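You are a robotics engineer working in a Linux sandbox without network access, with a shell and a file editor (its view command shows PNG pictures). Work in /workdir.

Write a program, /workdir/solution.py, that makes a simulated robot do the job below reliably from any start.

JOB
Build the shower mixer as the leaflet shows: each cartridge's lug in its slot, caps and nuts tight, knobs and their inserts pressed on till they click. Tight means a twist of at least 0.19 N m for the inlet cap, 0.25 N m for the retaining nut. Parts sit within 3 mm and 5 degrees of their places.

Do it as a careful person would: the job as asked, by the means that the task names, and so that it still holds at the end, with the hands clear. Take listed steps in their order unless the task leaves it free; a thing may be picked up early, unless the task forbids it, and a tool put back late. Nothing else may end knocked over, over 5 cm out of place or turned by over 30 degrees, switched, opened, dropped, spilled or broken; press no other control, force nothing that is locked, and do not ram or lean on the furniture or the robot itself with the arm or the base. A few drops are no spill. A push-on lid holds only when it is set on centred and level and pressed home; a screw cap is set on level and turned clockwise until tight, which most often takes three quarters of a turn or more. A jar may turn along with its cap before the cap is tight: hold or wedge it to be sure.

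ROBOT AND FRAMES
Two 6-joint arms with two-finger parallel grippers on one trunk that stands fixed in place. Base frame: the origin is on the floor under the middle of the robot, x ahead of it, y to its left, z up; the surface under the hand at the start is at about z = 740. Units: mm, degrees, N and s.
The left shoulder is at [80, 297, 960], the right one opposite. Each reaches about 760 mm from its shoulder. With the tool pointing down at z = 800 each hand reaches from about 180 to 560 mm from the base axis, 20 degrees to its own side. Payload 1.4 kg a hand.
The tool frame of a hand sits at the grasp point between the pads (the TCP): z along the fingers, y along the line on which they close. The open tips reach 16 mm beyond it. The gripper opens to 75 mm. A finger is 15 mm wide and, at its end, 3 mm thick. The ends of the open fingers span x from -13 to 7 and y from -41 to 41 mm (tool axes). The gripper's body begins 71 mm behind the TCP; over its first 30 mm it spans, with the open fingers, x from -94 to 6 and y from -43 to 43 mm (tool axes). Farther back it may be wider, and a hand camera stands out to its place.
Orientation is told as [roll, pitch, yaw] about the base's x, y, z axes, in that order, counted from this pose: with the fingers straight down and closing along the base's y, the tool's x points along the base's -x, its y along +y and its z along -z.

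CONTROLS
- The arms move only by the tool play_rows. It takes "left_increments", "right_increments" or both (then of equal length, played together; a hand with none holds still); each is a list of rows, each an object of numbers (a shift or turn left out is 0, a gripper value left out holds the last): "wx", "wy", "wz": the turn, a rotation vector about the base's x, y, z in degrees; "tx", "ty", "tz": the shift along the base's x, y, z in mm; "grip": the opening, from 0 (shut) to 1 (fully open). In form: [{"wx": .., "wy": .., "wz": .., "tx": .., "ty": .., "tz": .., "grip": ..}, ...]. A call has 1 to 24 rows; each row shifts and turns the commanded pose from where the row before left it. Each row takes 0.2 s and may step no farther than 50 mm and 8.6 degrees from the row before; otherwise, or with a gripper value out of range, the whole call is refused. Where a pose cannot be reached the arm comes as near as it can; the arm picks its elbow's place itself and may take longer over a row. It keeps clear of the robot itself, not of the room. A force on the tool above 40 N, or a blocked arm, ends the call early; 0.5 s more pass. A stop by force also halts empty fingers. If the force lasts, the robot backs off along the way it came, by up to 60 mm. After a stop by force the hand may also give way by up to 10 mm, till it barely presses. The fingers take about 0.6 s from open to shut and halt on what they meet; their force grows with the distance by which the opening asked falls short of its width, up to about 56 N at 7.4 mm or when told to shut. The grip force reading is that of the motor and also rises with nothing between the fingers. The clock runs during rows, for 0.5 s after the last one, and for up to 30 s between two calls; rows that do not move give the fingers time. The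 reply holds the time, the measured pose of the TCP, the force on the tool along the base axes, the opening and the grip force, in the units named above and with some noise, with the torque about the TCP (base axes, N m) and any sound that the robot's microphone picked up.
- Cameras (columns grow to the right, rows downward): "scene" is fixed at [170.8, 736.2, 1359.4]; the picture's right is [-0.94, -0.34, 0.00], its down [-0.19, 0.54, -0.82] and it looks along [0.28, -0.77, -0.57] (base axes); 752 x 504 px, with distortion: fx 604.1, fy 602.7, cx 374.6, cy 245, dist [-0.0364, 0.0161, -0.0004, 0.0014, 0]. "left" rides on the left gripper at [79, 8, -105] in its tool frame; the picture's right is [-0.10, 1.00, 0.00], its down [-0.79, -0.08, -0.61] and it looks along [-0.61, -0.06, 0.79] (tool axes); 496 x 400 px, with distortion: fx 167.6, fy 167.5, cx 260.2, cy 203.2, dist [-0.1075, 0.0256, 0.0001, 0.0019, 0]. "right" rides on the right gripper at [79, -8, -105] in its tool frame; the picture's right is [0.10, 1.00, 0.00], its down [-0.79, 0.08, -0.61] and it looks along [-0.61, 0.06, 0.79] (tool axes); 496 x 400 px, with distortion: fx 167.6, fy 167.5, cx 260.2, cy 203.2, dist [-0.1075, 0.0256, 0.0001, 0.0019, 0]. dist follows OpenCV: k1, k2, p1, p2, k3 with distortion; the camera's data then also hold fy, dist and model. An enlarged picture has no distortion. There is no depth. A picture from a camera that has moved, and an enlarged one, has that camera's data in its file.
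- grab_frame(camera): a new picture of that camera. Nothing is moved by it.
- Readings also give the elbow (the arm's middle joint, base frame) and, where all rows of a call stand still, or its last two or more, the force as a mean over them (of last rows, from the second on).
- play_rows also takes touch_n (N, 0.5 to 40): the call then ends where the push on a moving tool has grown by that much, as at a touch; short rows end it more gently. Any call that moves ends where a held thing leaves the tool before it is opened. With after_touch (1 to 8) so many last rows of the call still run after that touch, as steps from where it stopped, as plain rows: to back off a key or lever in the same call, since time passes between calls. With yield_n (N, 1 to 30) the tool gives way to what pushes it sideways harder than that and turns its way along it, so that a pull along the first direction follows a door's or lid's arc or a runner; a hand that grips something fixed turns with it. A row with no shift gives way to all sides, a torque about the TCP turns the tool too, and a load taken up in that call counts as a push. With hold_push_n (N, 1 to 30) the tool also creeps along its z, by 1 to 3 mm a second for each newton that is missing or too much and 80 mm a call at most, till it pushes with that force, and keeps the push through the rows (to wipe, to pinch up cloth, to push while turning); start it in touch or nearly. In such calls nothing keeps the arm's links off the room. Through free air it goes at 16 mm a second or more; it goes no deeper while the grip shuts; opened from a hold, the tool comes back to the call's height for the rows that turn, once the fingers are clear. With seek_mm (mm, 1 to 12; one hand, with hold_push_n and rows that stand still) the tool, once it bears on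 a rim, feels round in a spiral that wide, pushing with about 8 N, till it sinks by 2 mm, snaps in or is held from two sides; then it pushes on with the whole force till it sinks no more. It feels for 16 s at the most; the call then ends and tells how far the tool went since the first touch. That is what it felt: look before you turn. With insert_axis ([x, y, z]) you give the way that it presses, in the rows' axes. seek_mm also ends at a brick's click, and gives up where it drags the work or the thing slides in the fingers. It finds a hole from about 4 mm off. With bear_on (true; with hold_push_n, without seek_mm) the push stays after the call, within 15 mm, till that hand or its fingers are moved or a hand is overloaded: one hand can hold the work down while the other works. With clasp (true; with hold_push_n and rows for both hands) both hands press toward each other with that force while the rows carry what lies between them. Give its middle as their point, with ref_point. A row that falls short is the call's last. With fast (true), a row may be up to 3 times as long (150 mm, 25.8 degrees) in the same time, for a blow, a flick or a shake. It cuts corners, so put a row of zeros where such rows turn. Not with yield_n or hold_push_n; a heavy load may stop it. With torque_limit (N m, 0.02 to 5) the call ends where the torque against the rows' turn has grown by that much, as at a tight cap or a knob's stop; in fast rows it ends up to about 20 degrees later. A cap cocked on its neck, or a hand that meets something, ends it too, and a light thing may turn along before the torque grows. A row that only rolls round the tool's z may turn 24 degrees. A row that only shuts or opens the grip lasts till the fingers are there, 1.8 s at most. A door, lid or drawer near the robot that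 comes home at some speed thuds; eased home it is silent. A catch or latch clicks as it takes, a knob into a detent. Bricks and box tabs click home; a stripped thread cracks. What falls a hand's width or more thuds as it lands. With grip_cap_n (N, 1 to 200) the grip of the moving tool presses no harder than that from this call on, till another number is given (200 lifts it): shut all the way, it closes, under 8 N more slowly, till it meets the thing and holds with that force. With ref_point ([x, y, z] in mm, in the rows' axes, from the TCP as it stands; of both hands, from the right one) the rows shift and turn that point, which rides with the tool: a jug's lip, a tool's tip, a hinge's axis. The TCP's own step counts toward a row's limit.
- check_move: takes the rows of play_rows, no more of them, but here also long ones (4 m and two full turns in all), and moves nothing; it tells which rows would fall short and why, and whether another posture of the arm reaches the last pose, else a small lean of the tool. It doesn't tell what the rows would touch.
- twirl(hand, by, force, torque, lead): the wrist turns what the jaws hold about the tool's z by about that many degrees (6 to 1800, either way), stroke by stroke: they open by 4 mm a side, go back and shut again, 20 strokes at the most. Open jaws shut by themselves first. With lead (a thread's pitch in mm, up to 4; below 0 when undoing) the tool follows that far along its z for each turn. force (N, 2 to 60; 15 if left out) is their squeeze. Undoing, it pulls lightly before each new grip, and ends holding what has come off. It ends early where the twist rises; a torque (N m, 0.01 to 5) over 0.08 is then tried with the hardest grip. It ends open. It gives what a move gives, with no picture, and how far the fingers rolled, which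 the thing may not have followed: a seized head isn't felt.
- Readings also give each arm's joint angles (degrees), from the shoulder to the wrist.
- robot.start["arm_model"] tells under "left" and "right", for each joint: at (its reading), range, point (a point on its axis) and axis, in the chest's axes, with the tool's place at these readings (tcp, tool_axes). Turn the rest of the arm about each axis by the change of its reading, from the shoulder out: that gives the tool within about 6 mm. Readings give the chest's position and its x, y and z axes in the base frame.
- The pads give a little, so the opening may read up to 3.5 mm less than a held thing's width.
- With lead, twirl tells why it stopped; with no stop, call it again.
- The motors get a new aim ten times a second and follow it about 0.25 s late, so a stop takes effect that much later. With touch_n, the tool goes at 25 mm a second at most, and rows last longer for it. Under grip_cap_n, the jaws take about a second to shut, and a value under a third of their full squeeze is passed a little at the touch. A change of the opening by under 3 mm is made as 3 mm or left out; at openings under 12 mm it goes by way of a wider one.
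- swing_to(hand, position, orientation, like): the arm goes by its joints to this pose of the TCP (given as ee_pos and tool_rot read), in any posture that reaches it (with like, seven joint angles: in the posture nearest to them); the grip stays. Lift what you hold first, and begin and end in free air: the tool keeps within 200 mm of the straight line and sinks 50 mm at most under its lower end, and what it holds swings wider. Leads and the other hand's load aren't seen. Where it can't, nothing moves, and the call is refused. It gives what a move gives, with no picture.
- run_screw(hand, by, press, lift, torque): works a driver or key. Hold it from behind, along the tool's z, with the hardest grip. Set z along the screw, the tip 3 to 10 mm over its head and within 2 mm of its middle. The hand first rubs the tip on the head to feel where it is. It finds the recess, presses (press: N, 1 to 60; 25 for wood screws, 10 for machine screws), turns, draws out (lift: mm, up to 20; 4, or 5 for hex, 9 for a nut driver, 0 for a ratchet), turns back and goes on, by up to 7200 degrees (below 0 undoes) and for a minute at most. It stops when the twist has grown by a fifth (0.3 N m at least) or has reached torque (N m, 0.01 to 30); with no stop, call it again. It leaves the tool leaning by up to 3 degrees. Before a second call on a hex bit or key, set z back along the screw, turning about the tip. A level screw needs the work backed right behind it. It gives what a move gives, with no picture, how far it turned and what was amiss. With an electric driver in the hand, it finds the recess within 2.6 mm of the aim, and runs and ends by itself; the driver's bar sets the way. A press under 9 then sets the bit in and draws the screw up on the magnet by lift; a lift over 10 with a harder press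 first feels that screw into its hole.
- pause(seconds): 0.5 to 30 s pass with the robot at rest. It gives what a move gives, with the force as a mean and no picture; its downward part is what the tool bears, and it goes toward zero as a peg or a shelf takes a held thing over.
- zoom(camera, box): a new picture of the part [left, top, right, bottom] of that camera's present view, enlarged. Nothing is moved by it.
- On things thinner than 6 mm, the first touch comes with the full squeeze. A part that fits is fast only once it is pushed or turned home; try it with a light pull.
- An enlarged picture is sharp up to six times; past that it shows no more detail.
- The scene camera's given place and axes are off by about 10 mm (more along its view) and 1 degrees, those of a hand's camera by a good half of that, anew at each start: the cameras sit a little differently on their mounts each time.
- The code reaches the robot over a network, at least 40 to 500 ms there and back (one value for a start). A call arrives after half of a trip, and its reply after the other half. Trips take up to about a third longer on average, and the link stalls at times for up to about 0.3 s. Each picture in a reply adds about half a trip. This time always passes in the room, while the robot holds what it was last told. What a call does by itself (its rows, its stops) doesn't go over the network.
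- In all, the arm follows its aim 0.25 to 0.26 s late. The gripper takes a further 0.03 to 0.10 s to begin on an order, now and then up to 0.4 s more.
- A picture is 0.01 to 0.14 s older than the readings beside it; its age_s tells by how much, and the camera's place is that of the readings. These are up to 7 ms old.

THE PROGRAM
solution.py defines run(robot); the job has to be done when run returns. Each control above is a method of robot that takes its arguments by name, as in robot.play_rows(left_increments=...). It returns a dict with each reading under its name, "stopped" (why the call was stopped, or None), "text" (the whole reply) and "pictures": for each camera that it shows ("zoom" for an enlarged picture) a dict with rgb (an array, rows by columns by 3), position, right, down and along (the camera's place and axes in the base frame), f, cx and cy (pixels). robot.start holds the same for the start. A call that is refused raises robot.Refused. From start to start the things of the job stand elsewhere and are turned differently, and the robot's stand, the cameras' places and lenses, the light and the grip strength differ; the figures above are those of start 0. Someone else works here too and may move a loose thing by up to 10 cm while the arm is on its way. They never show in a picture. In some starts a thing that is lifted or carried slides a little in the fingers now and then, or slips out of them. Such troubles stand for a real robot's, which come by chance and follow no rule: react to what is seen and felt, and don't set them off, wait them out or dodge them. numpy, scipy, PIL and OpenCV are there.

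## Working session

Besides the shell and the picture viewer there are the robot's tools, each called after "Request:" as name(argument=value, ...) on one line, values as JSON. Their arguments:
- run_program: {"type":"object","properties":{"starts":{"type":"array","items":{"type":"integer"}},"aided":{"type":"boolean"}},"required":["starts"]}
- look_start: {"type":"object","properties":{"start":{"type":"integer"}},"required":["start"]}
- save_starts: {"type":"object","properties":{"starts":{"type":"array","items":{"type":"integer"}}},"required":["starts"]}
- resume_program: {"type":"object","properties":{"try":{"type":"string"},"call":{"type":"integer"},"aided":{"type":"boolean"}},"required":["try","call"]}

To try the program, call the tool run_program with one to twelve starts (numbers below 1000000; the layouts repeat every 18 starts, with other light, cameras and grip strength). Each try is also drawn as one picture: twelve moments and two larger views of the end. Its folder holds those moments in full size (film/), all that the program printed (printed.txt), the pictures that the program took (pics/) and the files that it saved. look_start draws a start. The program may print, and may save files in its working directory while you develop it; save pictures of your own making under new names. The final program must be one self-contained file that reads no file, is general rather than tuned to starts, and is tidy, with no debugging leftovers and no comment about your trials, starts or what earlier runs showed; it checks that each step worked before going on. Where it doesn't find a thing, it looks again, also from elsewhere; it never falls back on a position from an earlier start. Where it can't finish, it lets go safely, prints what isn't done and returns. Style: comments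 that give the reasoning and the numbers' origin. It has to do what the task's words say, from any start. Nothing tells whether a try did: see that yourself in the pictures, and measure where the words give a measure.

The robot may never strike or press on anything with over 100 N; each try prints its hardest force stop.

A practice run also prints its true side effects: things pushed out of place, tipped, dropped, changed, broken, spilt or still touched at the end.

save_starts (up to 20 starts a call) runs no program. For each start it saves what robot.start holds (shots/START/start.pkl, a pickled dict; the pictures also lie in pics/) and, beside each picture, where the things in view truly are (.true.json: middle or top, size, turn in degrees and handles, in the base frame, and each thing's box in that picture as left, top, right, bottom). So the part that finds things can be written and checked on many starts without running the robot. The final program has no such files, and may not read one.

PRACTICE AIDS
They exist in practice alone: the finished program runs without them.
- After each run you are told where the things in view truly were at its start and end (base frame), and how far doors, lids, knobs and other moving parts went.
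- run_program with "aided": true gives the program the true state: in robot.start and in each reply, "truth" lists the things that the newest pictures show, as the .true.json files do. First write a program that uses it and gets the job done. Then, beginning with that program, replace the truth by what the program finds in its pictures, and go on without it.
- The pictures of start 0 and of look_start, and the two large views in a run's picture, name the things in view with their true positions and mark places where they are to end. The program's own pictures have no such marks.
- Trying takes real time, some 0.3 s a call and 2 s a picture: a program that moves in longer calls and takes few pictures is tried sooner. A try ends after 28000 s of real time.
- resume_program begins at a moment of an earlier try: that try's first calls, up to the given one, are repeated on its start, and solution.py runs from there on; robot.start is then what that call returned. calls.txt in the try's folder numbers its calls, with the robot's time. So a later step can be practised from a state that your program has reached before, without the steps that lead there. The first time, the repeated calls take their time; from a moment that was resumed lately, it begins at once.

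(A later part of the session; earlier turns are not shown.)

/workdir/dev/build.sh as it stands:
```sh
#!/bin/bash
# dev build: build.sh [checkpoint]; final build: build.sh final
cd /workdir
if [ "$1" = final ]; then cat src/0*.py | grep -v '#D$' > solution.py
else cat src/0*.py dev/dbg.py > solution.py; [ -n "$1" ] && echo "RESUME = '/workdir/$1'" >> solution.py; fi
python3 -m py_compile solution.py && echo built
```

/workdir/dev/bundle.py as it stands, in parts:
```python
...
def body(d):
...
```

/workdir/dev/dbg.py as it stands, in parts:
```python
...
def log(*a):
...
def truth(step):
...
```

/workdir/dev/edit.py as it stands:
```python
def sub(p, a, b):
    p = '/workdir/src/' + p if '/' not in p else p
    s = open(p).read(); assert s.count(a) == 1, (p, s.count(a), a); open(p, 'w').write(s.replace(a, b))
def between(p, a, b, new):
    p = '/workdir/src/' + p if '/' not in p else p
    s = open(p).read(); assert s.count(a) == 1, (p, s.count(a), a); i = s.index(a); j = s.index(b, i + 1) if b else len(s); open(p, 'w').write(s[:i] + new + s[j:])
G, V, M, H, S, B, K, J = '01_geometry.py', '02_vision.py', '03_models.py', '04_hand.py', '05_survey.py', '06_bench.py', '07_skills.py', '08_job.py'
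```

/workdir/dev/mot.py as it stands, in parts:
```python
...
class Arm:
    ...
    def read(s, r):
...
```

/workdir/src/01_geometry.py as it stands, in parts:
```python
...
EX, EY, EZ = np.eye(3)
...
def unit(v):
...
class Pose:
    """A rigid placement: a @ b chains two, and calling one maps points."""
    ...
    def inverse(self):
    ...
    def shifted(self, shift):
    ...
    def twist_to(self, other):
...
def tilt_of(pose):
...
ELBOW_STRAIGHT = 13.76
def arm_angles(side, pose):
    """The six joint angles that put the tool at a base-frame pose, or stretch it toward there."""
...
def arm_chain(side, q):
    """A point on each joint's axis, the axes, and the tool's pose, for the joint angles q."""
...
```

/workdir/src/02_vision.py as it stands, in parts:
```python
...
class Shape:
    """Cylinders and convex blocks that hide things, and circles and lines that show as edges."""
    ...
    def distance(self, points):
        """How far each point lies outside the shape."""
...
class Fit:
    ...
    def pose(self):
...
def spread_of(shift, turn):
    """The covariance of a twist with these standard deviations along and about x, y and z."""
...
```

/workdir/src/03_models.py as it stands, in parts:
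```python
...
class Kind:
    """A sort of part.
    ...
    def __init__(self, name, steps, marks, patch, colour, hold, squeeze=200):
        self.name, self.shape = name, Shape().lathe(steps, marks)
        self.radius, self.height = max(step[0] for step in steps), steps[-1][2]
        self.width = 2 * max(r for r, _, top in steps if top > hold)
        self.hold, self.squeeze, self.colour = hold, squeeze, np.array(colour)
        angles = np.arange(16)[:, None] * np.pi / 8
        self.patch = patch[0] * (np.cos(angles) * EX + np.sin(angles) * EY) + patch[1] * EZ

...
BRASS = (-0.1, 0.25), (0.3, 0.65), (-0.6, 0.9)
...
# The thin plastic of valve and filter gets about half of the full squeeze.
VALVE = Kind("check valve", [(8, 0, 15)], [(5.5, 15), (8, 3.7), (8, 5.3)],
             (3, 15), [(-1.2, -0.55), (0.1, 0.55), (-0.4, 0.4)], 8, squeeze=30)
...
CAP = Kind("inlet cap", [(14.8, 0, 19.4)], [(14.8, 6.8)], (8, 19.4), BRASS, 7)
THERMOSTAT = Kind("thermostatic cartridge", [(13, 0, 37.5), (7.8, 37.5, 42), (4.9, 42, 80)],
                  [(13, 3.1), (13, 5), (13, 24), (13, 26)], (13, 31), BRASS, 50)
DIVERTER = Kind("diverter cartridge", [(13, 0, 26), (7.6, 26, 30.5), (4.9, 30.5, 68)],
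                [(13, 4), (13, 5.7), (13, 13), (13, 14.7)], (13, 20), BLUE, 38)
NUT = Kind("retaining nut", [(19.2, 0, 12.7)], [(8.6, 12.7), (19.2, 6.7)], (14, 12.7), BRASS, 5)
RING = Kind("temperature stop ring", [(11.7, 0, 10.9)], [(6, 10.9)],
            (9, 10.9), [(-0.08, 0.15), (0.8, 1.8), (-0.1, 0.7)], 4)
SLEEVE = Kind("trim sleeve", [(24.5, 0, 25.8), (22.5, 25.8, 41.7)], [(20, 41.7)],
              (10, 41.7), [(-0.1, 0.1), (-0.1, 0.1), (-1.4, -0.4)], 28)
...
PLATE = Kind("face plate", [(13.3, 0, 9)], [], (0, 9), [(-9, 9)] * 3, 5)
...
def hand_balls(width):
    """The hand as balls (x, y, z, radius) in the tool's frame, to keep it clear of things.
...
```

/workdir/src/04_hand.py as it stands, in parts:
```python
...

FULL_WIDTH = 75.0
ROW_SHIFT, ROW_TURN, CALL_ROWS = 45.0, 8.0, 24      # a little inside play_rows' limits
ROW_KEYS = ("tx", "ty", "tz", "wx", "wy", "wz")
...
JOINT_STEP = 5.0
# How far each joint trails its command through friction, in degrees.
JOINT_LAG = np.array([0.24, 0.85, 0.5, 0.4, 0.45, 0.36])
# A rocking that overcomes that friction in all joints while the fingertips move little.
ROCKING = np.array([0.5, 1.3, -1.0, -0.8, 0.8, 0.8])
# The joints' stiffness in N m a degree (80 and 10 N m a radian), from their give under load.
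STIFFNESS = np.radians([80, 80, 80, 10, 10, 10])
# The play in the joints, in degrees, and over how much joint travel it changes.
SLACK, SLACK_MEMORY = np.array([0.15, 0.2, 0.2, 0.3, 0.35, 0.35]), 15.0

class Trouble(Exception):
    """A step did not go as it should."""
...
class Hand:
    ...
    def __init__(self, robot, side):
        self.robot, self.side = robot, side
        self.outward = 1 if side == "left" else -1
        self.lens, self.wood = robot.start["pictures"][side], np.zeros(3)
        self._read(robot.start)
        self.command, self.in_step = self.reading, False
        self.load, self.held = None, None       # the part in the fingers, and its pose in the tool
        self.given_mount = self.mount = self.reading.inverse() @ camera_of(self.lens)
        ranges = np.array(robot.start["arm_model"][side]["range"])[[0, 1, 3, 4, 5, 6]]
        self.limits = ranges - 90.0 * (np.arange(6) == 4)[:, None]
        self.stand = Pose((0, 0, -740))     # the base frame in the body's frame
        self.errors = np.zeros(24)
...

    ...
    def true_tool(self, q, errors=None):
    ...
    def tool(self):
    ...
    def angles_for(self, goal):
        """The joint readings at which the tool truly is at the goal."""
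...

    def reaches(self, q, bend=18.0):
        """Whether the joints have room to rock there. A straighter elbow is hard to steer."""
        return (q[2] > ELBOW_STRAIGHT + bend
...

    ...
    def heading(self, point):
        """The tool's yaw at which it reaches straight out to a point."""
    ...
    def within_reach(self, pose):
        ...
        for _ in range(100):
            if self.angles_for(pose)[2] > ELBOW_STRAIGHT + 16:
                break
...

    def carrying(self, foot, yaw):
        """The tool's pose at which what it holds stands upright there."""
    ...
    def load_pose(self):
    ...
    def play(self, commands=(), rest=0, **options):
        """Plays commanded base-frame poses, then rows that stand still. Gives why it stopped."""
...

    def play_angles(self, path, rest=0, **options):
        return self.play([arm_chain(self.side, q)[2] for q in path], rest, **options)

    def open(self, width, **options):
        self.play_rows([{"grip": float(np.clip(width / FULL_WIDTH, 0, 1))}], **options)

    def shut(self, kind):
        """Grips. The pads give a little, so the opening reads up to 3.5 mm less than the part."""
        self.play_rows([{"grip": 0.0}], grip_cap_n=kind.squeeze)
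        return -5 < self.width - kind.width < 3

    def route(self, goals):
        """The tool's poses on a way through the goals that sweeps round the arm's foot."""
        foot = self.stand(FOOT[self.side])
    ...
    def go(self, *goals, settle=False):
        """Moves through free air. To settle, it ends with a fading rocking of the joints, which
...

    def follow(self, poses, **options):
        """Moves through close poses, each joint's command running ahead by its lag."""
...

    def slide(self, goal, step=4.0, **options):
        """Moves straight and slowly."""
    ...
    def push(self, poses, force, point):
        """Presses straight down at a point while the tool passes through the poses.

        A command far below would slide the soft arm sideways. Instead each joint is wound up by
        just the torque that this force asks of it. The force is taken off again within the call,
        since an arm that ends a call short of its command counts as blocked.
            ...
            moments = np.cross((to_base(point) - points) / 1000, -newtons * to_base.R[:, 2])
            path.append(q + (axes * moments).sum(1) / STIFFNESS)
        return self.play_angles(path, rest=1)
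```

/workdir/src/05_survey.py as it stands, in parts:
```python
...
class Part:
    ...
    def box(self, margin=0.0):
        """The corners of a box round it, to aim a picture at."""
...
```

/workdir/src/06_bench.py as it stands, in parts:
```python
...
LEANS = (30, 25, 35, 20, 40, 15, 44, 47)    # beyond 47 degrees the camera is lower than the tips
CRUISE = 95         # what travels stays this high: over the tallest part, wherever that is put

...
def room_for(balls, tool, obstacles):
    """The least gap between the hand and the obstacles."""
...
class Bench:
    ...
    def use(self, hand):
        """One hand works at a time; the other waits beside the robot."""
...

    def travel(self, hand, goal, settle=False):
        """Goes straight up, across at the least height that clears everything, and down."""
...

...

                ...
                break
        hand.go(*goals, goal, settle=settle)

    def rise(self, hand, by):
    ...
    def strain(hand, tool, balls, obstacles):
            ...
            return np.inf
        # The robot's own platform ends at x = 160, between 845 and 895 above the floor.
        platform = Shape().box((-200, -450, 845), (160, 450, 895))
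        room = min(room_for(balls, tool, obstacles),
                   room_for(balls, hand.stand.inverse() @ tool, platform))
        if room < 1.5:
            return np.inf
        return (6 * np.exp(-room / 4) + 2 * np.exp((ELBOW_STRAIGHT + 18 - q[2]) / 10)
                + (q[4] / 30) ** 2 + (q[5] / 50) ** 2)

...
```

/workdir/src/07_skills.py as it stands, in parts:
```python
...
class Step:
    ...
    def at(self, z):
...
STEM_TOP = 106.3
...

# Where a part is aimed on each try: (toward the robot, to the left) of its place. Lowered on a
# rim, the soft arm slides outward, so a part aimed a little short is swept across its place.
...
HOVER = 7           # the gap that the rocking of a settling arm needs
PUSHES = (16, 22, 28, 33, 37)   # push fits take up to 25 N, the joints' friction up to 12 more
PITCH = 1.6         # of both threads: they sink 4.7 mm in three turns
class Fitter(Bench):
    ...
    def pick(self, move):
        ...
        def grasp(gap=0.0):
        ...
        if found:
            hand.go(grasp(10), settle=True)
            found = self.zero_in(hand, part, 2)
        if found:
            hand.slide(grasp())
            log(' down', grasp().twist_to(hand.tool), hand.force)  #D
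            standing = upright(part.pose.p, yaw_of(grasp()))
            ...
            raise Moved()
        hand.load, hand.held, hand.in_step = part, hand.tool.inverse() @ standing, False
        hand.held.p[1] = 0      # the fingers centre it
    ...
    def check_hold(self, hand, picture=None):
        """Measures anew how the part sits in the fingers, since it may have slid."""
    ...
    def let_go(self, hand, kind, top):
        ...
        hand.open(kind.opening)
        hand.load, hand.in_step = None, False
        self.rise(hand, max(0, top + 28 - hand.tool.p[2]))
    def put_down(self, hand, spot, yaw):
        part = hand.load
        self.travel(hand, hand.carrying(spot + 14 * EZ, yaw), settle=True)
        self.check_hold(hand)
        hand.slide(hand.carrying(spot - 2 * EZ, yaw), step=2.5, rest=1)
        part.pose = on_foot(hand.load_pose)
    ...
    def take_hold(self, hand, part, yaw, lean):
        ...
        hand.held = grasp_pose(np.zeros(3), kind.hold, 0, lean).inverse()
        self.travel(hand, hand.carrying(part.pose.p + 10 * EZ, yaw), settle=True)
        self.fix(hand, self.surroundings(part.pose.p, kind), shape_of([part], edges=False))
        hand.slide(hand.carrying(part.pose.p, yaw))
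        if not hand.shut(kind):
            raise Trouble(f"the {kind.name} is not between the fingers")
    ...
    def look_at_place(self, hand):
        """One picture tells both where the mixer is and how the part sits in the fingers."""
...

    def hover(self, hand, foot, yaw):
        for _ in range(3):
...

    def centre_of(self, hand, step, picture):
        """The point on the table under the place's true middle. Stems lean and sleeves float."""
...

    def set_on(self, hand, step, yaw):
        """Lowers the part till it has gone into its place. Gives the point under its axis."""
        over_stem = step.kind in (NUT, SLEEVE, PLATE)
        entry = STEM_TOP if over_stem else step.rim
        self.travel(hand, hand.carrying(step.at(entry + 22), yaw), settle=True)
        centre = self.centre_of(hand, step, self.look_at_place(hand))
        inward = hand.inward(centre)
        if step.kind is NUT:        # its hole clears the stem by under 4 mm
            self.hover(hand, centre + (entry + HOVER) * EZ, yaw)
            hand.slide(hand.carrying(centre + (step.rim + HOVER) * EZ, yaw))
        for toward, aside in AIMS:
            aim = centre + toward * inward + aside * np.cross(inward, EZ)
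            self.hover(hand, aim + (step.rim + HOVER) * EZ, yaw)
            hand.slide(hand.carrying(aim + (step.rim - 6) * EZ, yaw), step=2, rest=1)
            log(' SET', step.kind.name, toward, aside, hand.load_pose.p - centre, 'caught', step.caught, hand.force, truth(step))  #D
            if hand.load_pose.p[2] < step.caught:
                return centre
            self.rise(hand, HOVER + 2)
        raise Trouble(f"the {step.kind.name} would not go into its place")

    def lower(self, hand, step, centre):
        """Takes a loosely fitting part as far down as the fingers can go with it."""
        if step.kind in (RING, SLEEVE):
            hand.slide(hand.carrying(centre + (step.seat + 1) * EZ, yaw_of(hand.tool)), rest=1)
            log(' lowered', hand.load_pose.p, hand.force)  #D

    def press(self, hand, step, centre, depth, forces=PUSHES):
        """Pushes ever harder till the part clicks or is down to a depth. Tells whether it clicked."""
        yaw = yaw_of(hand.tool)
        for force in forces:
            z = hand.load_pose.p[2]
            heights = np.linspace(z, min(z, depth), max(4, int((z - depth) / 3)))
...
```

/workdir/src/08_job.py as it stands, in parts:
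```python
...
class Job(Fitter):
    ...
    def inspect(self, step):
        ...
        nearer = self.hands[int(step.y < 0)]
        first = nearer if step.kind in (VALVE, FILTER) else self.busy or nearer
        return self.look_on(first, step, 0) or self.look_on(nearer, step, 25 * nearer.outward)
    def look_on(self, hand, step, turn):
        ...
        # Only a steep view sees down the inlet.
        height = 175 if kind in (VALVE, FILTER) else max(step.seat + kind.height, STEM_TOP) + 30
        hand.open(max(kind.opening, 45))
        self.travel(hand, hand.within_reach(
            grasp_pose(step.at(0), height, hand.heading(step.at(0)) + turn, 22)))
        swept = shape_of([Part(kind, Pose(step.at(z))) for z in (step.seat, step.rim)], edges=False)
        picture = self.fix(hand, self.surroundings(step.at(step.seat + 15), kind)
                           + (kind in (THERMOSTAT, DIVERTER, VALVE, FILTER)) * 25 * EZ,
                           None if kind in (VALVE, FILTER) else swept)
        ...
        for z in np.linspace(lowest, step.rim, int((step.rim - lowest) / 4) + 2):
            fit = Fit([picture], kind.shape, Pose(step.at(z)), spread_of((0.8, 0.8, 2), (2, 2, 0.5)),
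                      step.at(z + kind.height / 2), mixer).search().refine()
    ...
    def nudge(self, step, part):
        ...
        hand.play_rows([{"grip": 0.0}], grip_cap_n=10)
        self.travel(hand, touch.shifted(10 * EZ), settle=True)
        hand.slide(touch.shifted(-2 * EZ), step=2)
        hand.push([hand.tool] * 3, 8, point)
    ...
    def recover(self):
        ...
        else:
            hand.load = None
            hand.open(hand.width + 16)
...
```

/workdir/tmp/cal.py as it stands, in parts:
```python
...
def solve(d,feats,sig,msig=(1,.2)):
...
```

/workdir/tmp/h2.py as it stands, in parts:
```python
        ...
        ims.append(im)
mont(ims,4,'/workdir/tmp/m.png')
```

Request:
run_program(starts=[0], aided=true)

```text
start 0: the program ran to its end; ended at 38 s after 443 calls; force stops 0; side effects: none; picture: runs/043_start0/film.png
truly, at the start (base frame, mm): check valve middle [393.0, 251.0, 748.0], turned -77.0 degrees; inlet filter middle [314.0, 142.0, 747.0], turned 10.0 degrees; check valve middle [501.0, -183.0, 748.0], turned 107.0 degrees; inlet filter middle [382.0, -52.0, 747.0], turned -11.0 degrees; thermostatic cartridge middle [360.0, 203.0, 780.0], turned -5.0 degrees; trim sleeve middle [585.0, 321.0, 761.0], turned -146.0 degrees; diverter cartridge middle [639.0, 24.0, 774.0], turned 0.0 degrees; trim sleeve middle [640.0, -227.0, 761.0], turned -32.0 degrees; temperature stop ring middle [632.0, 219.0, 745.0], turned 90.0 degrees; face plate middle [450.0, 52.0, 744.0], turned 90.0 degrees; inlet cap middle [353.0, -111.0, 750.0], turned -145.0 degrees; inlet cap middle [370.0, -6.0, 750.0], turned -165.0 degrees; retaining nut middle [566.0, 241.0, 746.0], turned -91.0 degrees; temperature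 knob middle [469.0, 274.0, 756.0], turned 125.0 degrees; knob insert middle [370.0, 306.0, 748.0], turned 172.0 degrees; retaining nut middle [344.0, -197.0, 746.0], turned 71.0 degrees
truly, at the end (base frame, mm): check valve middle [393.0, 251.0, 748.0], turned -77.0 degrees; inlet filter middle [314.0, 142.0, 747.0], turned 10.0 degrees; check valve middle [501.0, -183.0, 748.0], turned 107.0 degrees; inlet filter middle [382.0, -52.0, 747.0], turned -11.0 degrees; thermostatic cartridge middle [360.0, 203.0, 780.0], turned -5.0 degrees; trim sleeve middle [585.0, 321.0, 761.0], turned -146.0 degrees; diverter cartridge middle [639.0, 24.0, 774.0], turned 0.0 degrees; trim sleeve middle [640.0, -227.0, 761.0], turned -32.0 degrees; temperature stop ring middle [632.0, 219.0, 745.0], turned 90.0 degrees; face plate middle [450.0, 52.0, 744.0], turned 90.0 degrees; inlet cap middle [353.0, -111.0, 750.0], turned -145.0 degrees; inlet cap middle [370.0, -6.0, 750.0], turned -165.0 degrees; retaining nut middle [566.0, 241.0, 746.0], turned -91.0 degrees; temperature knob middle [469.0, 274.0, 756.0], turned 125.0 degrees; knob insert middle [370.0, 306.0, 748.0], turned 172.0 degrees; retaining nut middle [344.0, -197.0, 746.0], turned 71.0 degrees
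```

```bash
cd /workdir; cut -c1-420 runs/043_start0/log.txt | head; python3 - <<'E'
import pickle,re,collections
o=pickle.load(open('/workdir/runs/043_start0/body.pkl','rb')); print(len(o))
for t,n in collections.Counter(re.sub(r'-?[\d.]+','#',t)[:230] for _,_,t in o).most_common(8): print(n,t)
E
```

```text
dict_keys(['stopped', 'text', 'every row is in reach', 'truth', 'pictures']) every row is in reach
dict_keys(['stopped', 'text', 'every row is in reach', 'truth', 'pictures']) every row is in reach
dict_keys(['stopped', 'text', 'every row is in reach', 'truth', 'pictures']) every row is in reach
dict_keys(['stopped', 'text', 'every row is in reach', 'truth', 'pictures']) every row is in reach
dict_keys(['stopped', 'text', 'every row is in reach', 'truth', 'pictures']) every row is in reach
dict_keys(['stopped', 'text', 'every row is in reach', 'truth', 'pictures']) every row is in reach
443
392 every row is in reach
35 right hand would fall short: row # (row #: the arm would meet the robot's body; short by # mm and # degrees; no clear posture reaches the last pose from here; it does with the tool turned by [#, #, #] degrees about the base axes)
7 right hand would fall short: row # (row #: joint # at its end (# is at the shoulder); short by # mm and # degrees; another posture of the arm reaches the last pose)
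5 right hand would fall short: row #, # (row #: joint # at its end (# is at the shoulder); short by # mm and # degrees; another posture of the arm reaches the last pose)
2 right hand would fall short: row # (row #: the arm can't take that pose from this posture; short by # mm and # degrees; another posture of the arm reaches the last pose)
1 right hand would fall short: row # (row #: the arm would meet the robot's body; short by # mm and # degrees; no clear posture reaches the last pose from here)
1 right hand would fall short: row #, # (row #: joint # at its end (# is at the shoulder); short by # mm and # degrees; no clear posture reaches the last pose from here; it does with the tool turned by [#, #, #] degrees about the ba
```

```bash
cd /workdir; python3 - <<'E'
exec(open('/workdir/dev/lib.py').read())
import re
o=pickle.load(open('/workdir/runs/043_start0/body.pkl','rb'))
P=[Pose(p,R) for p,R,t in o]; bad=np.array(["robot's body" in t for _,_,t in o]); other=np.array(["fall short" in t for _,_,t in o])&~bad
for p,(_,_,t),b in zip(P,o,other):
    if b: print('other',p.p,arm_angles('right',p),t[29:70])
balls=hand_balls(75); W=np.array([p(balls[:,:3]) for p in P])
def room(x,z0,z1,y=450):
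    d=np.maximum(np.maximum(W[...,0]-x,0)**2+np.maximum(np.maximum(z0-W[...,2],W[...,2]-z1),0)**2+np.maximum(np.abs(W[...,1])-y,0)**2,0)**.5
    return (d-balls[:,3]).min(1)
res=[]
for x in range(100,200,5):
  for z0 in (0,700,780,820,845,860):
    for z1 in range(850,980,10):
      for y in (300,350,450):
        r=room(x,z0,z1,y); thr=r[bad].max(); res.append(((r[~bad&~other]<=thr).sum(),x,z0,z1,y,round(thr,1)))
print(sorted(res)[:12])
r=room(160,845,895); print('now',np.sort(r[bad])[-12:], (r[~bad&~other]<1.5).sum())
E
```

```text
other [254.35  71.57 995.44] [61.62 23.78 72.05 64.36  6.05 16.3 ] row 1 (row 1: joint 4 at its end (1 is at
other [313.4   43.57 995.45] [52.34 25.18 70.13 64.84  9.06 23.57] row 1 (row 1: joint 4 at its end (1 is at
other [306.76  44.91 995.06] [54.52 36.24 52.16 80.4   0.85  4.27] row 1, 2 (row 1: joint 4 at its end (1 is
other [272.65  96.91 875.44] [60.29 34.9  82.25 47.17 13.39 39.52] row 1 (row 1: the arm can't take that pos
other [325.67 115.55 935.35] [ 58.22  54.07  34.61  82.3  -14.66 -57.89] row 1, 2 (row 1: joint 4 at its end (1 is
other [267.76 100.71 935.23] [ 62.55  38.67  61.93  67.66  -8.09 -34.1 ] row 1, 2 (row 1: joint 4 at its end (1 is
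other [372.32  70.57 994.9 ] [42.23 39.51 50.53 73.42 34.98 62.62] row 1 (row 1: joint 4 at its end (1 is at
other [292.32 113.44 825.15] [61.16 49.97 67.33 55.06 10.23 52.94] row 1, 2 (row 1: joint 4 at its end (1 is
other [249.86  19.58 995.19] [59.5  19.65 77.   71.29  5.85 25.51] row 1 (row 1: joint 4 at its end (1 is at
other [308.84  82.09 995.36] [53.53 26.21 70.33 58.54 17.04 32.23] row 1 (row 1: joint 4 at its end (1 is at
other [276.76 108.24 935.29] [ 62.16  39.76  60.31  65.28  -5.01 -18.46] row 1, 2 (row 1: joint 4 at its end (1 is
other [304.69  74.96 935.03] [49.24 28.77 80.79 54.35 33.15 62.19] row 1 (row 1: joint 4 at its end (1 is at
other [276.94  31.73 995.23] [56.87 26.77 66.65 79.22 12.3  58.79] row 1, 2 (row 1: joint 4 at its end (1 is
other [334.22  82.84 875.3 ] [ 54.78  45.19  64.31  62.22 -13.38 -57.84] row 1 (row 1: the arm can't take that pos
other [268.92  -1.24 995.1 ] [ 54.52  19.24  77.52  72.46  -5.22 -25.52] row 1 (row 1: joint 4 at its end (1 is at
[(np.int64(28), 105, 820, 890, 300, np.float64(50.0)), (np.int64(28), 110, 820, 890, 300, np.float64(45.1)), (np.int64(29), 100, 820, 890, 300, np.float64(55.0)), (np.int64(29), 105, 0, 890, 300, np.float64(50.0)), (np.int64(29), 105, 700, 890, 300, np.float64(50.0)), (np.int64(29), 105, 780, 890, 300, np.float64(50.0)), (np.int64(29), 105, 820, 890, 350, np.float64(50.0)), (np.int64(29), 105, 820, 890, 450, np.float64(50.0)), (np.int64(29), 110, 0, 890, 300, np.float64(45.0)), (np.int64(29), 110, 700, 890, 300, np.float64(45.0)), (np.int64(29), 110, 780, 890, 300, np.float64(45.0)), (np.int64(29), 110, 820, 890, 350, np.float64(45.1))]
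now [-11.2   -9.95  -7.67  -7.02  -6.63  -5.35  -5.01  -2.43  10.73  19.53  20.66  37.71] 31
```

```bash
cd /workdir; python3 - <<'E'
exec(open('/workdir/dev/lib.py').read())
import re
o=pickle.load(open('/workdir/runs/043_start0/body.pkl','rb'))
rows=[]
for p,R,t in o:
    P=Pose(p,R); c=P((86,0,-114)); b=P((-43,0,-170))
    if c[0]<215 and c[2]<960 and ("robot's body" in t or 'in reach' in t): rows.append((c[0],c[1],c[2],"robot's body" in t,re.findall(r'short by (\d+)',t),arm_angles('right',P)))
import matplotlib; matplotlib.use('Agg'); import matplotlib.pyplot as plt
f,a=plt.subplots(1,2,figsize=(13,5))
for r in rows:
    for k,i in enumerate((2,1)):
        a[k].plot(r[0],r[i],'rx' if r[3] else 'g.')
        if r[3]: a[k].text(r[0],r[i],r[4][0],size=7)
plt.tight_layout(); plt.savefig('/workdir/tmp/m.png',dpi=90)
for p,R,t in o:
    P=Pose(p,R); c=P((86,0,-114))
    if "robot's body" in t and (c[0]>175 or c[2]>900): print(c,P.p,arm_angles('right',P),t[29:36],re.findall(r'short by (\d+)',t))
E
```

```text
Traceback (most recent call last):
  File "<stdin>", line 8, in <module>
ModuleNotFoundError: No module named 'matplotlib'
```

View /workdir/tmp/m.png

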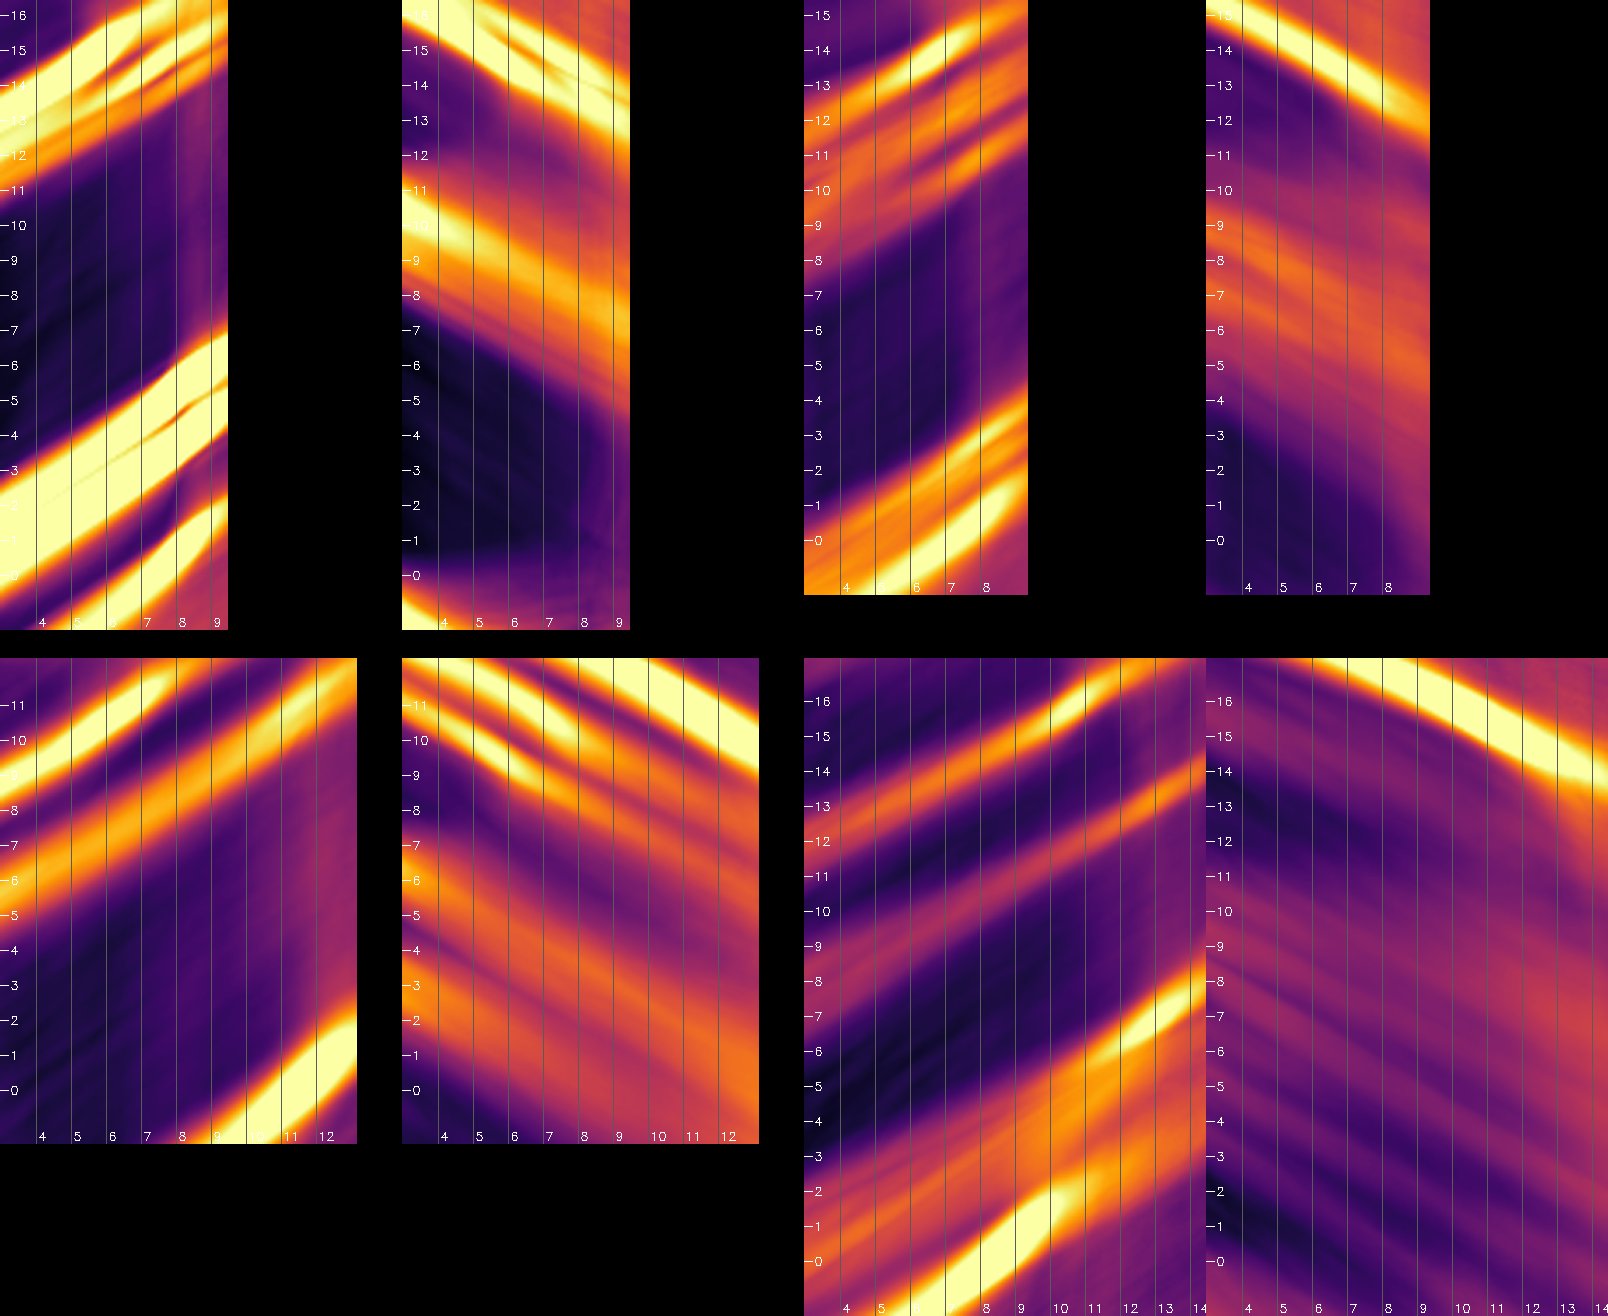

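```bash
cd /workdir; python3 - <<'E'
exec(open('/workdir/dev/lib.py').read())
import re
o=pickle.load(open('/workdir/runs/043_start0/body.pkl','rb'))
g={}
for p,R,t in o:
    P=Pose(p,R); c=P((86,0,-114))
    if "robot's body" in t or 'in reach' in t: g.setdefault((int(c[2]//20),int(c[0]//10)),[]).append("robot's body" in t)
print('z\\x  '+' '.join('%4d'%(10*x) for x in range(11,22)))
for z in range(51,37,-1): print('%4d '%(20*z)+' '.join('%4s'%('%d/%d'%(sum(g[z,x]),len(g[z,x])) if (z,x) in g else '') for x in range(11,22)))
for p,R,t in o:
    P=Pose(p,R); c=P((86,0,-114))
    if "robot's body" in t and (c[0]>175 or c[2]>900): print(c,P.p,arm_angles('right',P),t[29:36],re.findall(r'short by (\d+)',t))
E
```

```text
z\x   110  120  130  140  150  160  170  180  190  200  210
1020                 0/1       0/1       0/2       0/1  0/2
1000                 0/1       0/1  0/1  0/1  0/1  0/2  0/2
 980       0/2            0/1  0/1       0/1               
 960  0/1            0/1       0/3  0/1  0/1       0/1  0/2
 940  0/1  1/1            0/1            0/3               
 920       0/1  0/1  0/3       0/1  0/1  0/2               
 900  1/1                 0/3  0/2  0/1  0/2  0/2  0/1  0/2
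 880                      0/2  0/1  0/3  0/1       0/1  0/4
 860       0/1  2/2  1/2  1/1  2/3  0/4  0/2  0/1  0/2  0/6
 840            1/1  3/3  1/1  3/3  2/2  1/5  0/4  0/1  0/4
 820       1/1  2/2  2/2  3/3  1/1  1/2  0/1  0/5  0/2  0/2
 800       1/1  1/1                      1/3       0/2  0/3
 780       1/1       1/1  1/1  1/1  0/1  0/2  0/1  0/3     
 760                                                       
[ 112.8  -299.11  906.9 ] [ 250.15 -321.37  874.76] [ -4.64 -48.58 163.21  25.5   -2.93  -3.5 ] row 2 ( ['19']
[ 179.64 -183.6   841.34] [ 314.77 -184.75  795.17] [ 30.47   4.28 152.59  -7.02 -16.77 -26.41] row 2 ( ['3']
[ 181.99 -263.95  847.21] [ 310.68 -297.63  795.29] [  4.34  -1.99 158.17  -6.42  -9.84 -16.34] row 2 ( ['3']
[ 180.12 -133.67  803.05] [ 306.14 -188.99  764.96] [ 36.86  14.47 151.33  -6.47 -32.01 -54.57] row 2 ( ['8']
[ 127.98 -280.71  959.71] [ 268.02 -292.68  934.5 ] [  6.45 -47.54 150.68  34.62  -7.68  -8.37] row 2 ( ['21']
[ 177.58 -134.4   834.7 ] [306.17 -86.64 795.  ] [ 45.9   11.75 145.5  -11.3  -14.97 -20.92] row 2 ( ['5']
```

```bash
cd /workdir; cp -r src old/src_040; python3 - <<'E'
exec(open('/workdir/dev/edit.py').read())
between(H,"# How far each joint trails","# The joints' stiffness",'''# How far each joint trails its command through friction, in degrees.
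JOINT_LAG = np.array([0.18, 0.9, 0.65, 0.45, 0.33, 0.3])
''')
sub(H,"        self.command, self.in_step = self.reading, False\n        self.load,","""        self.command = self.reading
        self.way = np.zeros(6)      # from -1 to 1: on which side of its friction each joint rests
        self.load,""")
sub(H,"                self.command, self.in_step = self.reading, False\n","                self.command, self.way = self.reading, np.zeros(6)\n")
sub(H,"SLACK, SLACK_MEMORY =","FINGERTIP = np.array([0.0, 0.0, 16.0])\nSLACK, SLACK_MEMORY =") if False else None
sub(H,"FULL_WIDTH = 75.0\n","FULL_WIDTH, FINGERTIP = 75.0, 16 * EZ\n")
between(H,"    def play_angles(","    def open(",'''    def play_angles(self, path, rest=0, **options):
        for change in np.diff([arm_angles(self.side, self.command), *path], axis=0):
            self.way = np.clip(self.way + change / JOINT_LAG, -1, 1)
        return self.play([arm_chain(self.side, q)[2] for q in path], rest, **options)

    def take_up_sag(self):
        """In free air: counts whatever lies between reading and command, but friction, as sag.

        Rows are increments, so shifting the command that is kept here cancels the sag.
        """
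        self.command = arm_chain(self.side, self.angles + JOINT_LAG * self.way)[2]

''')
between(H,"    def go(","    def follow(",'''    def go(self, *goals):
        """Moves through free air, to within about a centimetre."""
        corners, path = [self.angles] + [self.angles_for(pose) for pose in self.route(goals)], []
        for a, b in zip(corners, corners[1:]):
            path += list(np.linspace(a, b, int(np.abs(b - a).max() / JOINT_STEP) + 2)[1:])
        if self.play_angles(path, rest=2):
            raise Trouble(f"the {self.side} arm was stopped on its way")
        self.take_up_sag()

    def rates(self, tip):
        """How a point of the tool moves for a degree of each joint."""
        q = self.angles
        return 10 * np.array([self.true_tool(q + e / 10)(tip) - self.true_tool(q)(tip) for e in np.eye(6)])

    def inch(self, change):
        """Turns joints by small angles in free air, rather too little than too far.

        A joint that changes its way first has to cross its friction. One that has stuck is
        taken to have some of that left for the next time.
        """
        self.take_up_sag()
        q, way = self.angles, np.where(change, np.sign(change), self.way)
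        step = 0.85 * change + 0.6 * JOINT_LAG * (way - self.way)
        shares = np.linspace(0, 1, int(np.abs(step).max() / 2) + 2)[1:, None]
        if self.play_angles(q + JOINT_LAG * self.way + shares * step, rest=1):
            raise Trouble(f"the {self.side} arm was stopped on its way")
        stuck = (self.angles - q) * change < 0.3 * change ** 2
        self.way = np.where(stuck, np.clip(self.way, -0.8, 0.8), np.where(change, way, self.way))
        self.take_up_sag()

    def steer(self, goal, tip=FINGERTIP, level=0.8, height=1.2, line=EZ):
        """Corrects by the readings till a point of the tool lies on a line through its goal.

        The big joints slip in jerks of a millimetre or two, so the last of the error is left to
        the wrist, at the cost of a degree of tilt. `level` and `height` are the errors allowed.
        """
        for _ in range(14):
            miss, rates = goal(tip) - self.tool(tip), self.rates(tip)
            askew = np.linalg.norm(self.tool.twist_to(goal)[3:])
            pitch, swing, left = np.linalg.solve(np.c_[rates[3], rates[4], line / line[2]], miss)
            wrist = np.array([0, 0, 0, pitch, swing, 0])
            aside = np.linalg.norm((miss - line * miss[2] / line[2]))
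            if aside < level and abs(miss[2]) < height and askew < 2:
                log('   steered', _, miss, askew)  #D
                return
            if abs(left) < height and np.abs(wrist).max() < 1 and askew < 1.8:
                self.inch(wrist * (np.abs(wrist) > level / 6))
            elif askew < 1:
                arm = np.linalg.solve(rates[:3].T, miss)
                self.inch(np.r_[arm * (np.abs(arm) > 0.08), 0, 0, 0])
            else:
                self.inch(self.angles_for(goal) - self.angles)
        log('   UNSTEERED', miss, askew)  #D
        if np.linalg.norm(goal(tip) - self.tool(tip)) > 5:
            raise Trouble(f"the {self.side} arm does not get where it is sent")

    def sink(self, tip, by):
        """Lowers a point of the tool with the shoulder alone, so on an arc that friction cannot
        bend. The wrist is left in the middle of its friction, where it stays put."""
        q = self.angles
        start, end = q + JOINT_LAG * self.way * (1, 1, 1, 0.4, 0.4, 0.4), np.zeros(6)
        end[1] = by / -self.rates(tip)[1][2] + JOINT_LAG[1] * (1 - self.way[1])
        self.play_angles(start + np.linspace(0, 1, int(by / 2) + 2)[1:, None] * end, rest=1)

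''')
sub(H,"            path.append(q + (axes * moments).sum(1) / STIFFNESS)\n","""            windup = (axes * moments).sum(1) / STIFFNESS
            path.append(q + windup + np.clip(windup, -JOINT_LAG, JOINT_LAG))
""")
sub(H,"just the torque that this force asks of it.","just the torque that this force and its friction ask of it.")
sub(H,'''    def reaches(self, q, bend=18.0):
        """Whether the joints have room to rock there. A straighter elbow is hard to steer."""''','''    def reaches(self, q, bend=24.0):
        """Whether the joints have room to correct there. A straighter elbow is hard to steer."""''')
sub(H,"ELBOW_STRAIGHT + 16:","ELBOW_STRAIGHT + 22:")
# bench
sub(B,"def travel(self, hand, goal, settle=False):","def travel(self, hand, goal):")
sub(B,"hand.go(*goals, goal, settle=settle)","hand.go(*goals, goal)")
between(B,"        # The robot's own platform","        if room < 1.5",'''        room = min(room_for(balls, tool, obstacles),
                   room_for(balls, arm_chain(hand.side, q)[2], TRUNK))
''')
sub(B,"(ELBOW_STRAIGHT + 18 - q[2])","(ELBOW_STRAIGHT + 24 - q[2])")
sub(B,"CRUISE = 95 ","TRUNK = Shape().box((-200, -450, 0), (160, 450, 852))     # base frame; the arms will not enter it\nCRUISE = 95 ")
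# models
between(M,"VALVE = Kind(","THERMOSTAT = Kind(",'''VALVE = Kind("check valve", [(8.05, 0.9, 14.3)], [(5.55, 15), (8.1, 4.05), (8.1, 5.55)],
             (3, 15), [(-1.2, -0.55), (0.1, 0.55), (-0.4, 0.4)], 8, squeeze=30)
FILTER = Kind("inlet filter", [(7.9, 0.65, 12.6)], [(6.4, 13.65)],
              (3, 13.65), [(-0.28, -0.1), (-0.28, -0.1), (-0.5, 0.3)], 7.5, squeeze=30)
CAP = Kind("inlet cap", [(14.7, 0, 19.25)], [(14.7, 6.75)], (8, 19.25), BRASS, 7)
''')
sub(M,"        self.radius, self.height = max(step[0] for step in steps), steps[-1][2]\n","        self.radius, self.height = max(step[0] for step in steps), patch[1] if patch[1] > steps[-1][2] else steps[-1][2]\n") if False else None
sub(M,"        self.radius, self.height = max(step[0] for step in steps), steps[-1][2]\n","        self.radius, self.height = max(step[0] for step in steps), max(steps[-1][2], patch[1])\n")
sub(M,'[(19.2, 0, 12.7)], [(8.6, 12.7), (19.2, 6.7)], (14, 12.7)','[(19.1, 0, 12.65)], [(8.55, 12.65), (19.1, 6.7)], (14, 12.65)')
sub(M,'[(11.7, 0, 10.9)], [(6, 10.9)],\n            (9, 10.9)','[(11.55, 0, 10.75)], [(5.9, 10.75)],\n            (9, 10.75)')
# skills
between(K,"# Where a part is aimed","PUSHES =",'''# Where a part is aimed on each try: (toward the robot, to the left) of where its place seems.
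AIMS = [(0, 0), (0, 0), (0, 0), (1.5, 0), (-1.5, 0), (0, 1.2), (0, -1.2)]
HOVER = 6           # the gap at which a part is lined up with its place
''')
sub(K,"            hand.go(grasp(10), settle=True)\n","            hand.go(grasp(10))\n")
sub(K,"            hand.slide(grasp())\n","            hand.steer(grasp(5), level=2, height=2.5)\n            hand.steer(grasp())\n")
sub(K,"hand.load, hand.held, hand.in_step = part, hand.tool.inverse() @ standing, False","hand.load, hand.held = part, hand.tool.inverse() @ standing")
sub(K,"hand.load, hand.in_step = None, False","hand.load = None")
sub(K,"""        self.travel(hand, hand.carrying(spot + 14 * EZ, yaw), settle=True)
        self.check_hold(hand)
""","""        self.travel(hand, hand.carrying(spot + 20 * EZ, yaw))
        self.check_hold(hand)
        hand.steer(hand.carrying(spot + 6 * EZ, yaw), level=2, height=2)
""")
sub(K,"hand.carrying(part.pose.p + 10 * EZ, yaw), settle=True)","hand.carrying(part.pose.p + 18 * EZ, yaw))")
sub(K,"        hand.slide(hand.carrying(part.pose.p, yaw))\n","        hand.steer(hand.carrying(part.pose.p + 6 * EZ, yaw), level=2, height=2.5)\n        hand.steer(hand.carrying(part.pose.p, yaw))\n")
between(K,"    def hover(","    def centre_of(",'''    def line_up(self, hand, foot, yaw):
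        """Holds the part just over a point, where the shoulder's arc will lower it onto it."""
        for look in range(4):
            arc = hand.rates(hand.held.p)[1]
            before = hand.load_pose.p
            hand.steer(hand.carrying(foot + HOVER * arc / arc[2], yaw), hand.held.p, 0.3, 2.5, arc)
            # After more than a small correction, the joints' play may hide a new error.
            if look and np.linalg.norm(hand.load_pose.p - before) < 1:
                break
            self.look_at_place(hand)
            log(' hover', hand.load_pose.p - foot - arc / arc[2] * (hand.load_pose.p - foot)[2], hand.load_pose.p[2] - foot[2], tilt_of(hand.load_pose))  #D

''')
between(K,"    def set_on(","    def lower(",'''    def set_on(self, hand, step, yaw):
        """Lowers the part till it has gone into its place. Gives the point under its axis.

        A picture tells the part's direction from the camera far better than its distance. But a
        part that has missed stands on the rim, and that known height puts the distance right.
        """
        entry = STEM_TOP if step.kind in (NUT, SLEEVE, PLATE) else step.rim
        self.travel(hand, hand.carrying(step.at(entry + 26), yaw))
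        centre = self.centre_of(hand, step, self.look_at_place(hand))
        if step.kind is NUT:        # its hole clears the stem by under 4 mm
            self.line_up(hand, centre + entry * EZ, yaw)
            hand.slide(hand.carrying(centre + (step.rim + HOVER + 5) * EZ, yaw))
        inward, error = hand.inward(centre), np.zeros(3)
        for toward, aside in AIMS:
            aim = centre + toward * inward + aside * np.cross(inward, EZ) - error
            self.line_up(hand, aim + step.rim * EZ, yaw)
            hand.sink(hand.held.p, hand.load_pose.p[2] + error[2] - step.rim + 1.5)
            log(' sunk', hand.load_pose.p - centre, truth(step))  #D
            heights = np.linspace(step.rim, max(step.seat, step.rim - 7), 4)
            hand.push([hand.carrying(aim + z * EZ, yaw) for z in heights], 3, centre)
            eye = self.look_at_place(hand).camera.p
            foot = hand.load_pose.p + error - centre
            log(' SET', step.kind.name, toward, aside, foot, 'caught', step.caught, hand.force, tilt_of(hand.load_pose), truth(step))  #D
            if foot[2] < step.caught and np.linalg.norm(foot[:2]) < 2.2:
                return centre
            ray = unit(hand.load_pose.p - eye)
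            error = ray * np.clip(error @ ray + (step.rim - foot[2]) / ray[2], -4, 4)
            self.rise(hand, HOVER + 3)
        raise Trouble(f"the {step.kind.name} would not go into its place")

''')
sub(J,"self.travel(hand, touch.shifted(10 * EZ), settle=True)\n        hand.slide(touch.shifted(-2 * EZ), step=2)","self.travel(hand, touch.shifted(18 * EZ))\n        hand.steer(touch.shifted(4 * EZ), height=2)\n        hand.slide(touch.shifted(-2 * EZ), step=2)")
E
grep -n "settle\|in_step\|ROCK" src/*.py; dev/build.sh
```

```text
built
```

```bash
cd /workdir; python3 - <<'E'
exec(open('/workdir/dev/edit.py').read())
sub(J,"first = nearer if step.kind in (VALVE, FILTER) else self.busy or nearer","first = nearer if step.kind is VALVE else self.busy or nearer")
sub(J,"height = 175 if kind in (VALVE, FILTER) else max(step.seat + kind.height, STEM_TOP) + 30","top = step.rim + kind.height if abs(step.y) > 50 else max(step.seat + kind.height, STEM_TOP) + 15\n        height = 175 if kind is VALVE else top + 15")
sub(J,"hand.heading(step.at(0)) + turn, 22)))","hand.heading(step.at(0)) + turn, 22 if kind is VALVE else 30)))")
sub(J,"(kind in (THERMOSTAT, DIVERTER, VALVE, FILTER)) * 25 * EZ","(kind in (THERMOSTAT, DIVERTER, VALVE)) * 25 * EZ")
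sub(J,"spread_of((0.8, 0.8, 2), (2, 2, 0.5))","spread_of((0.4, 0.4, 2), (3, 3, 0.5))")
E
dev/build.sh
```

```text
built
```

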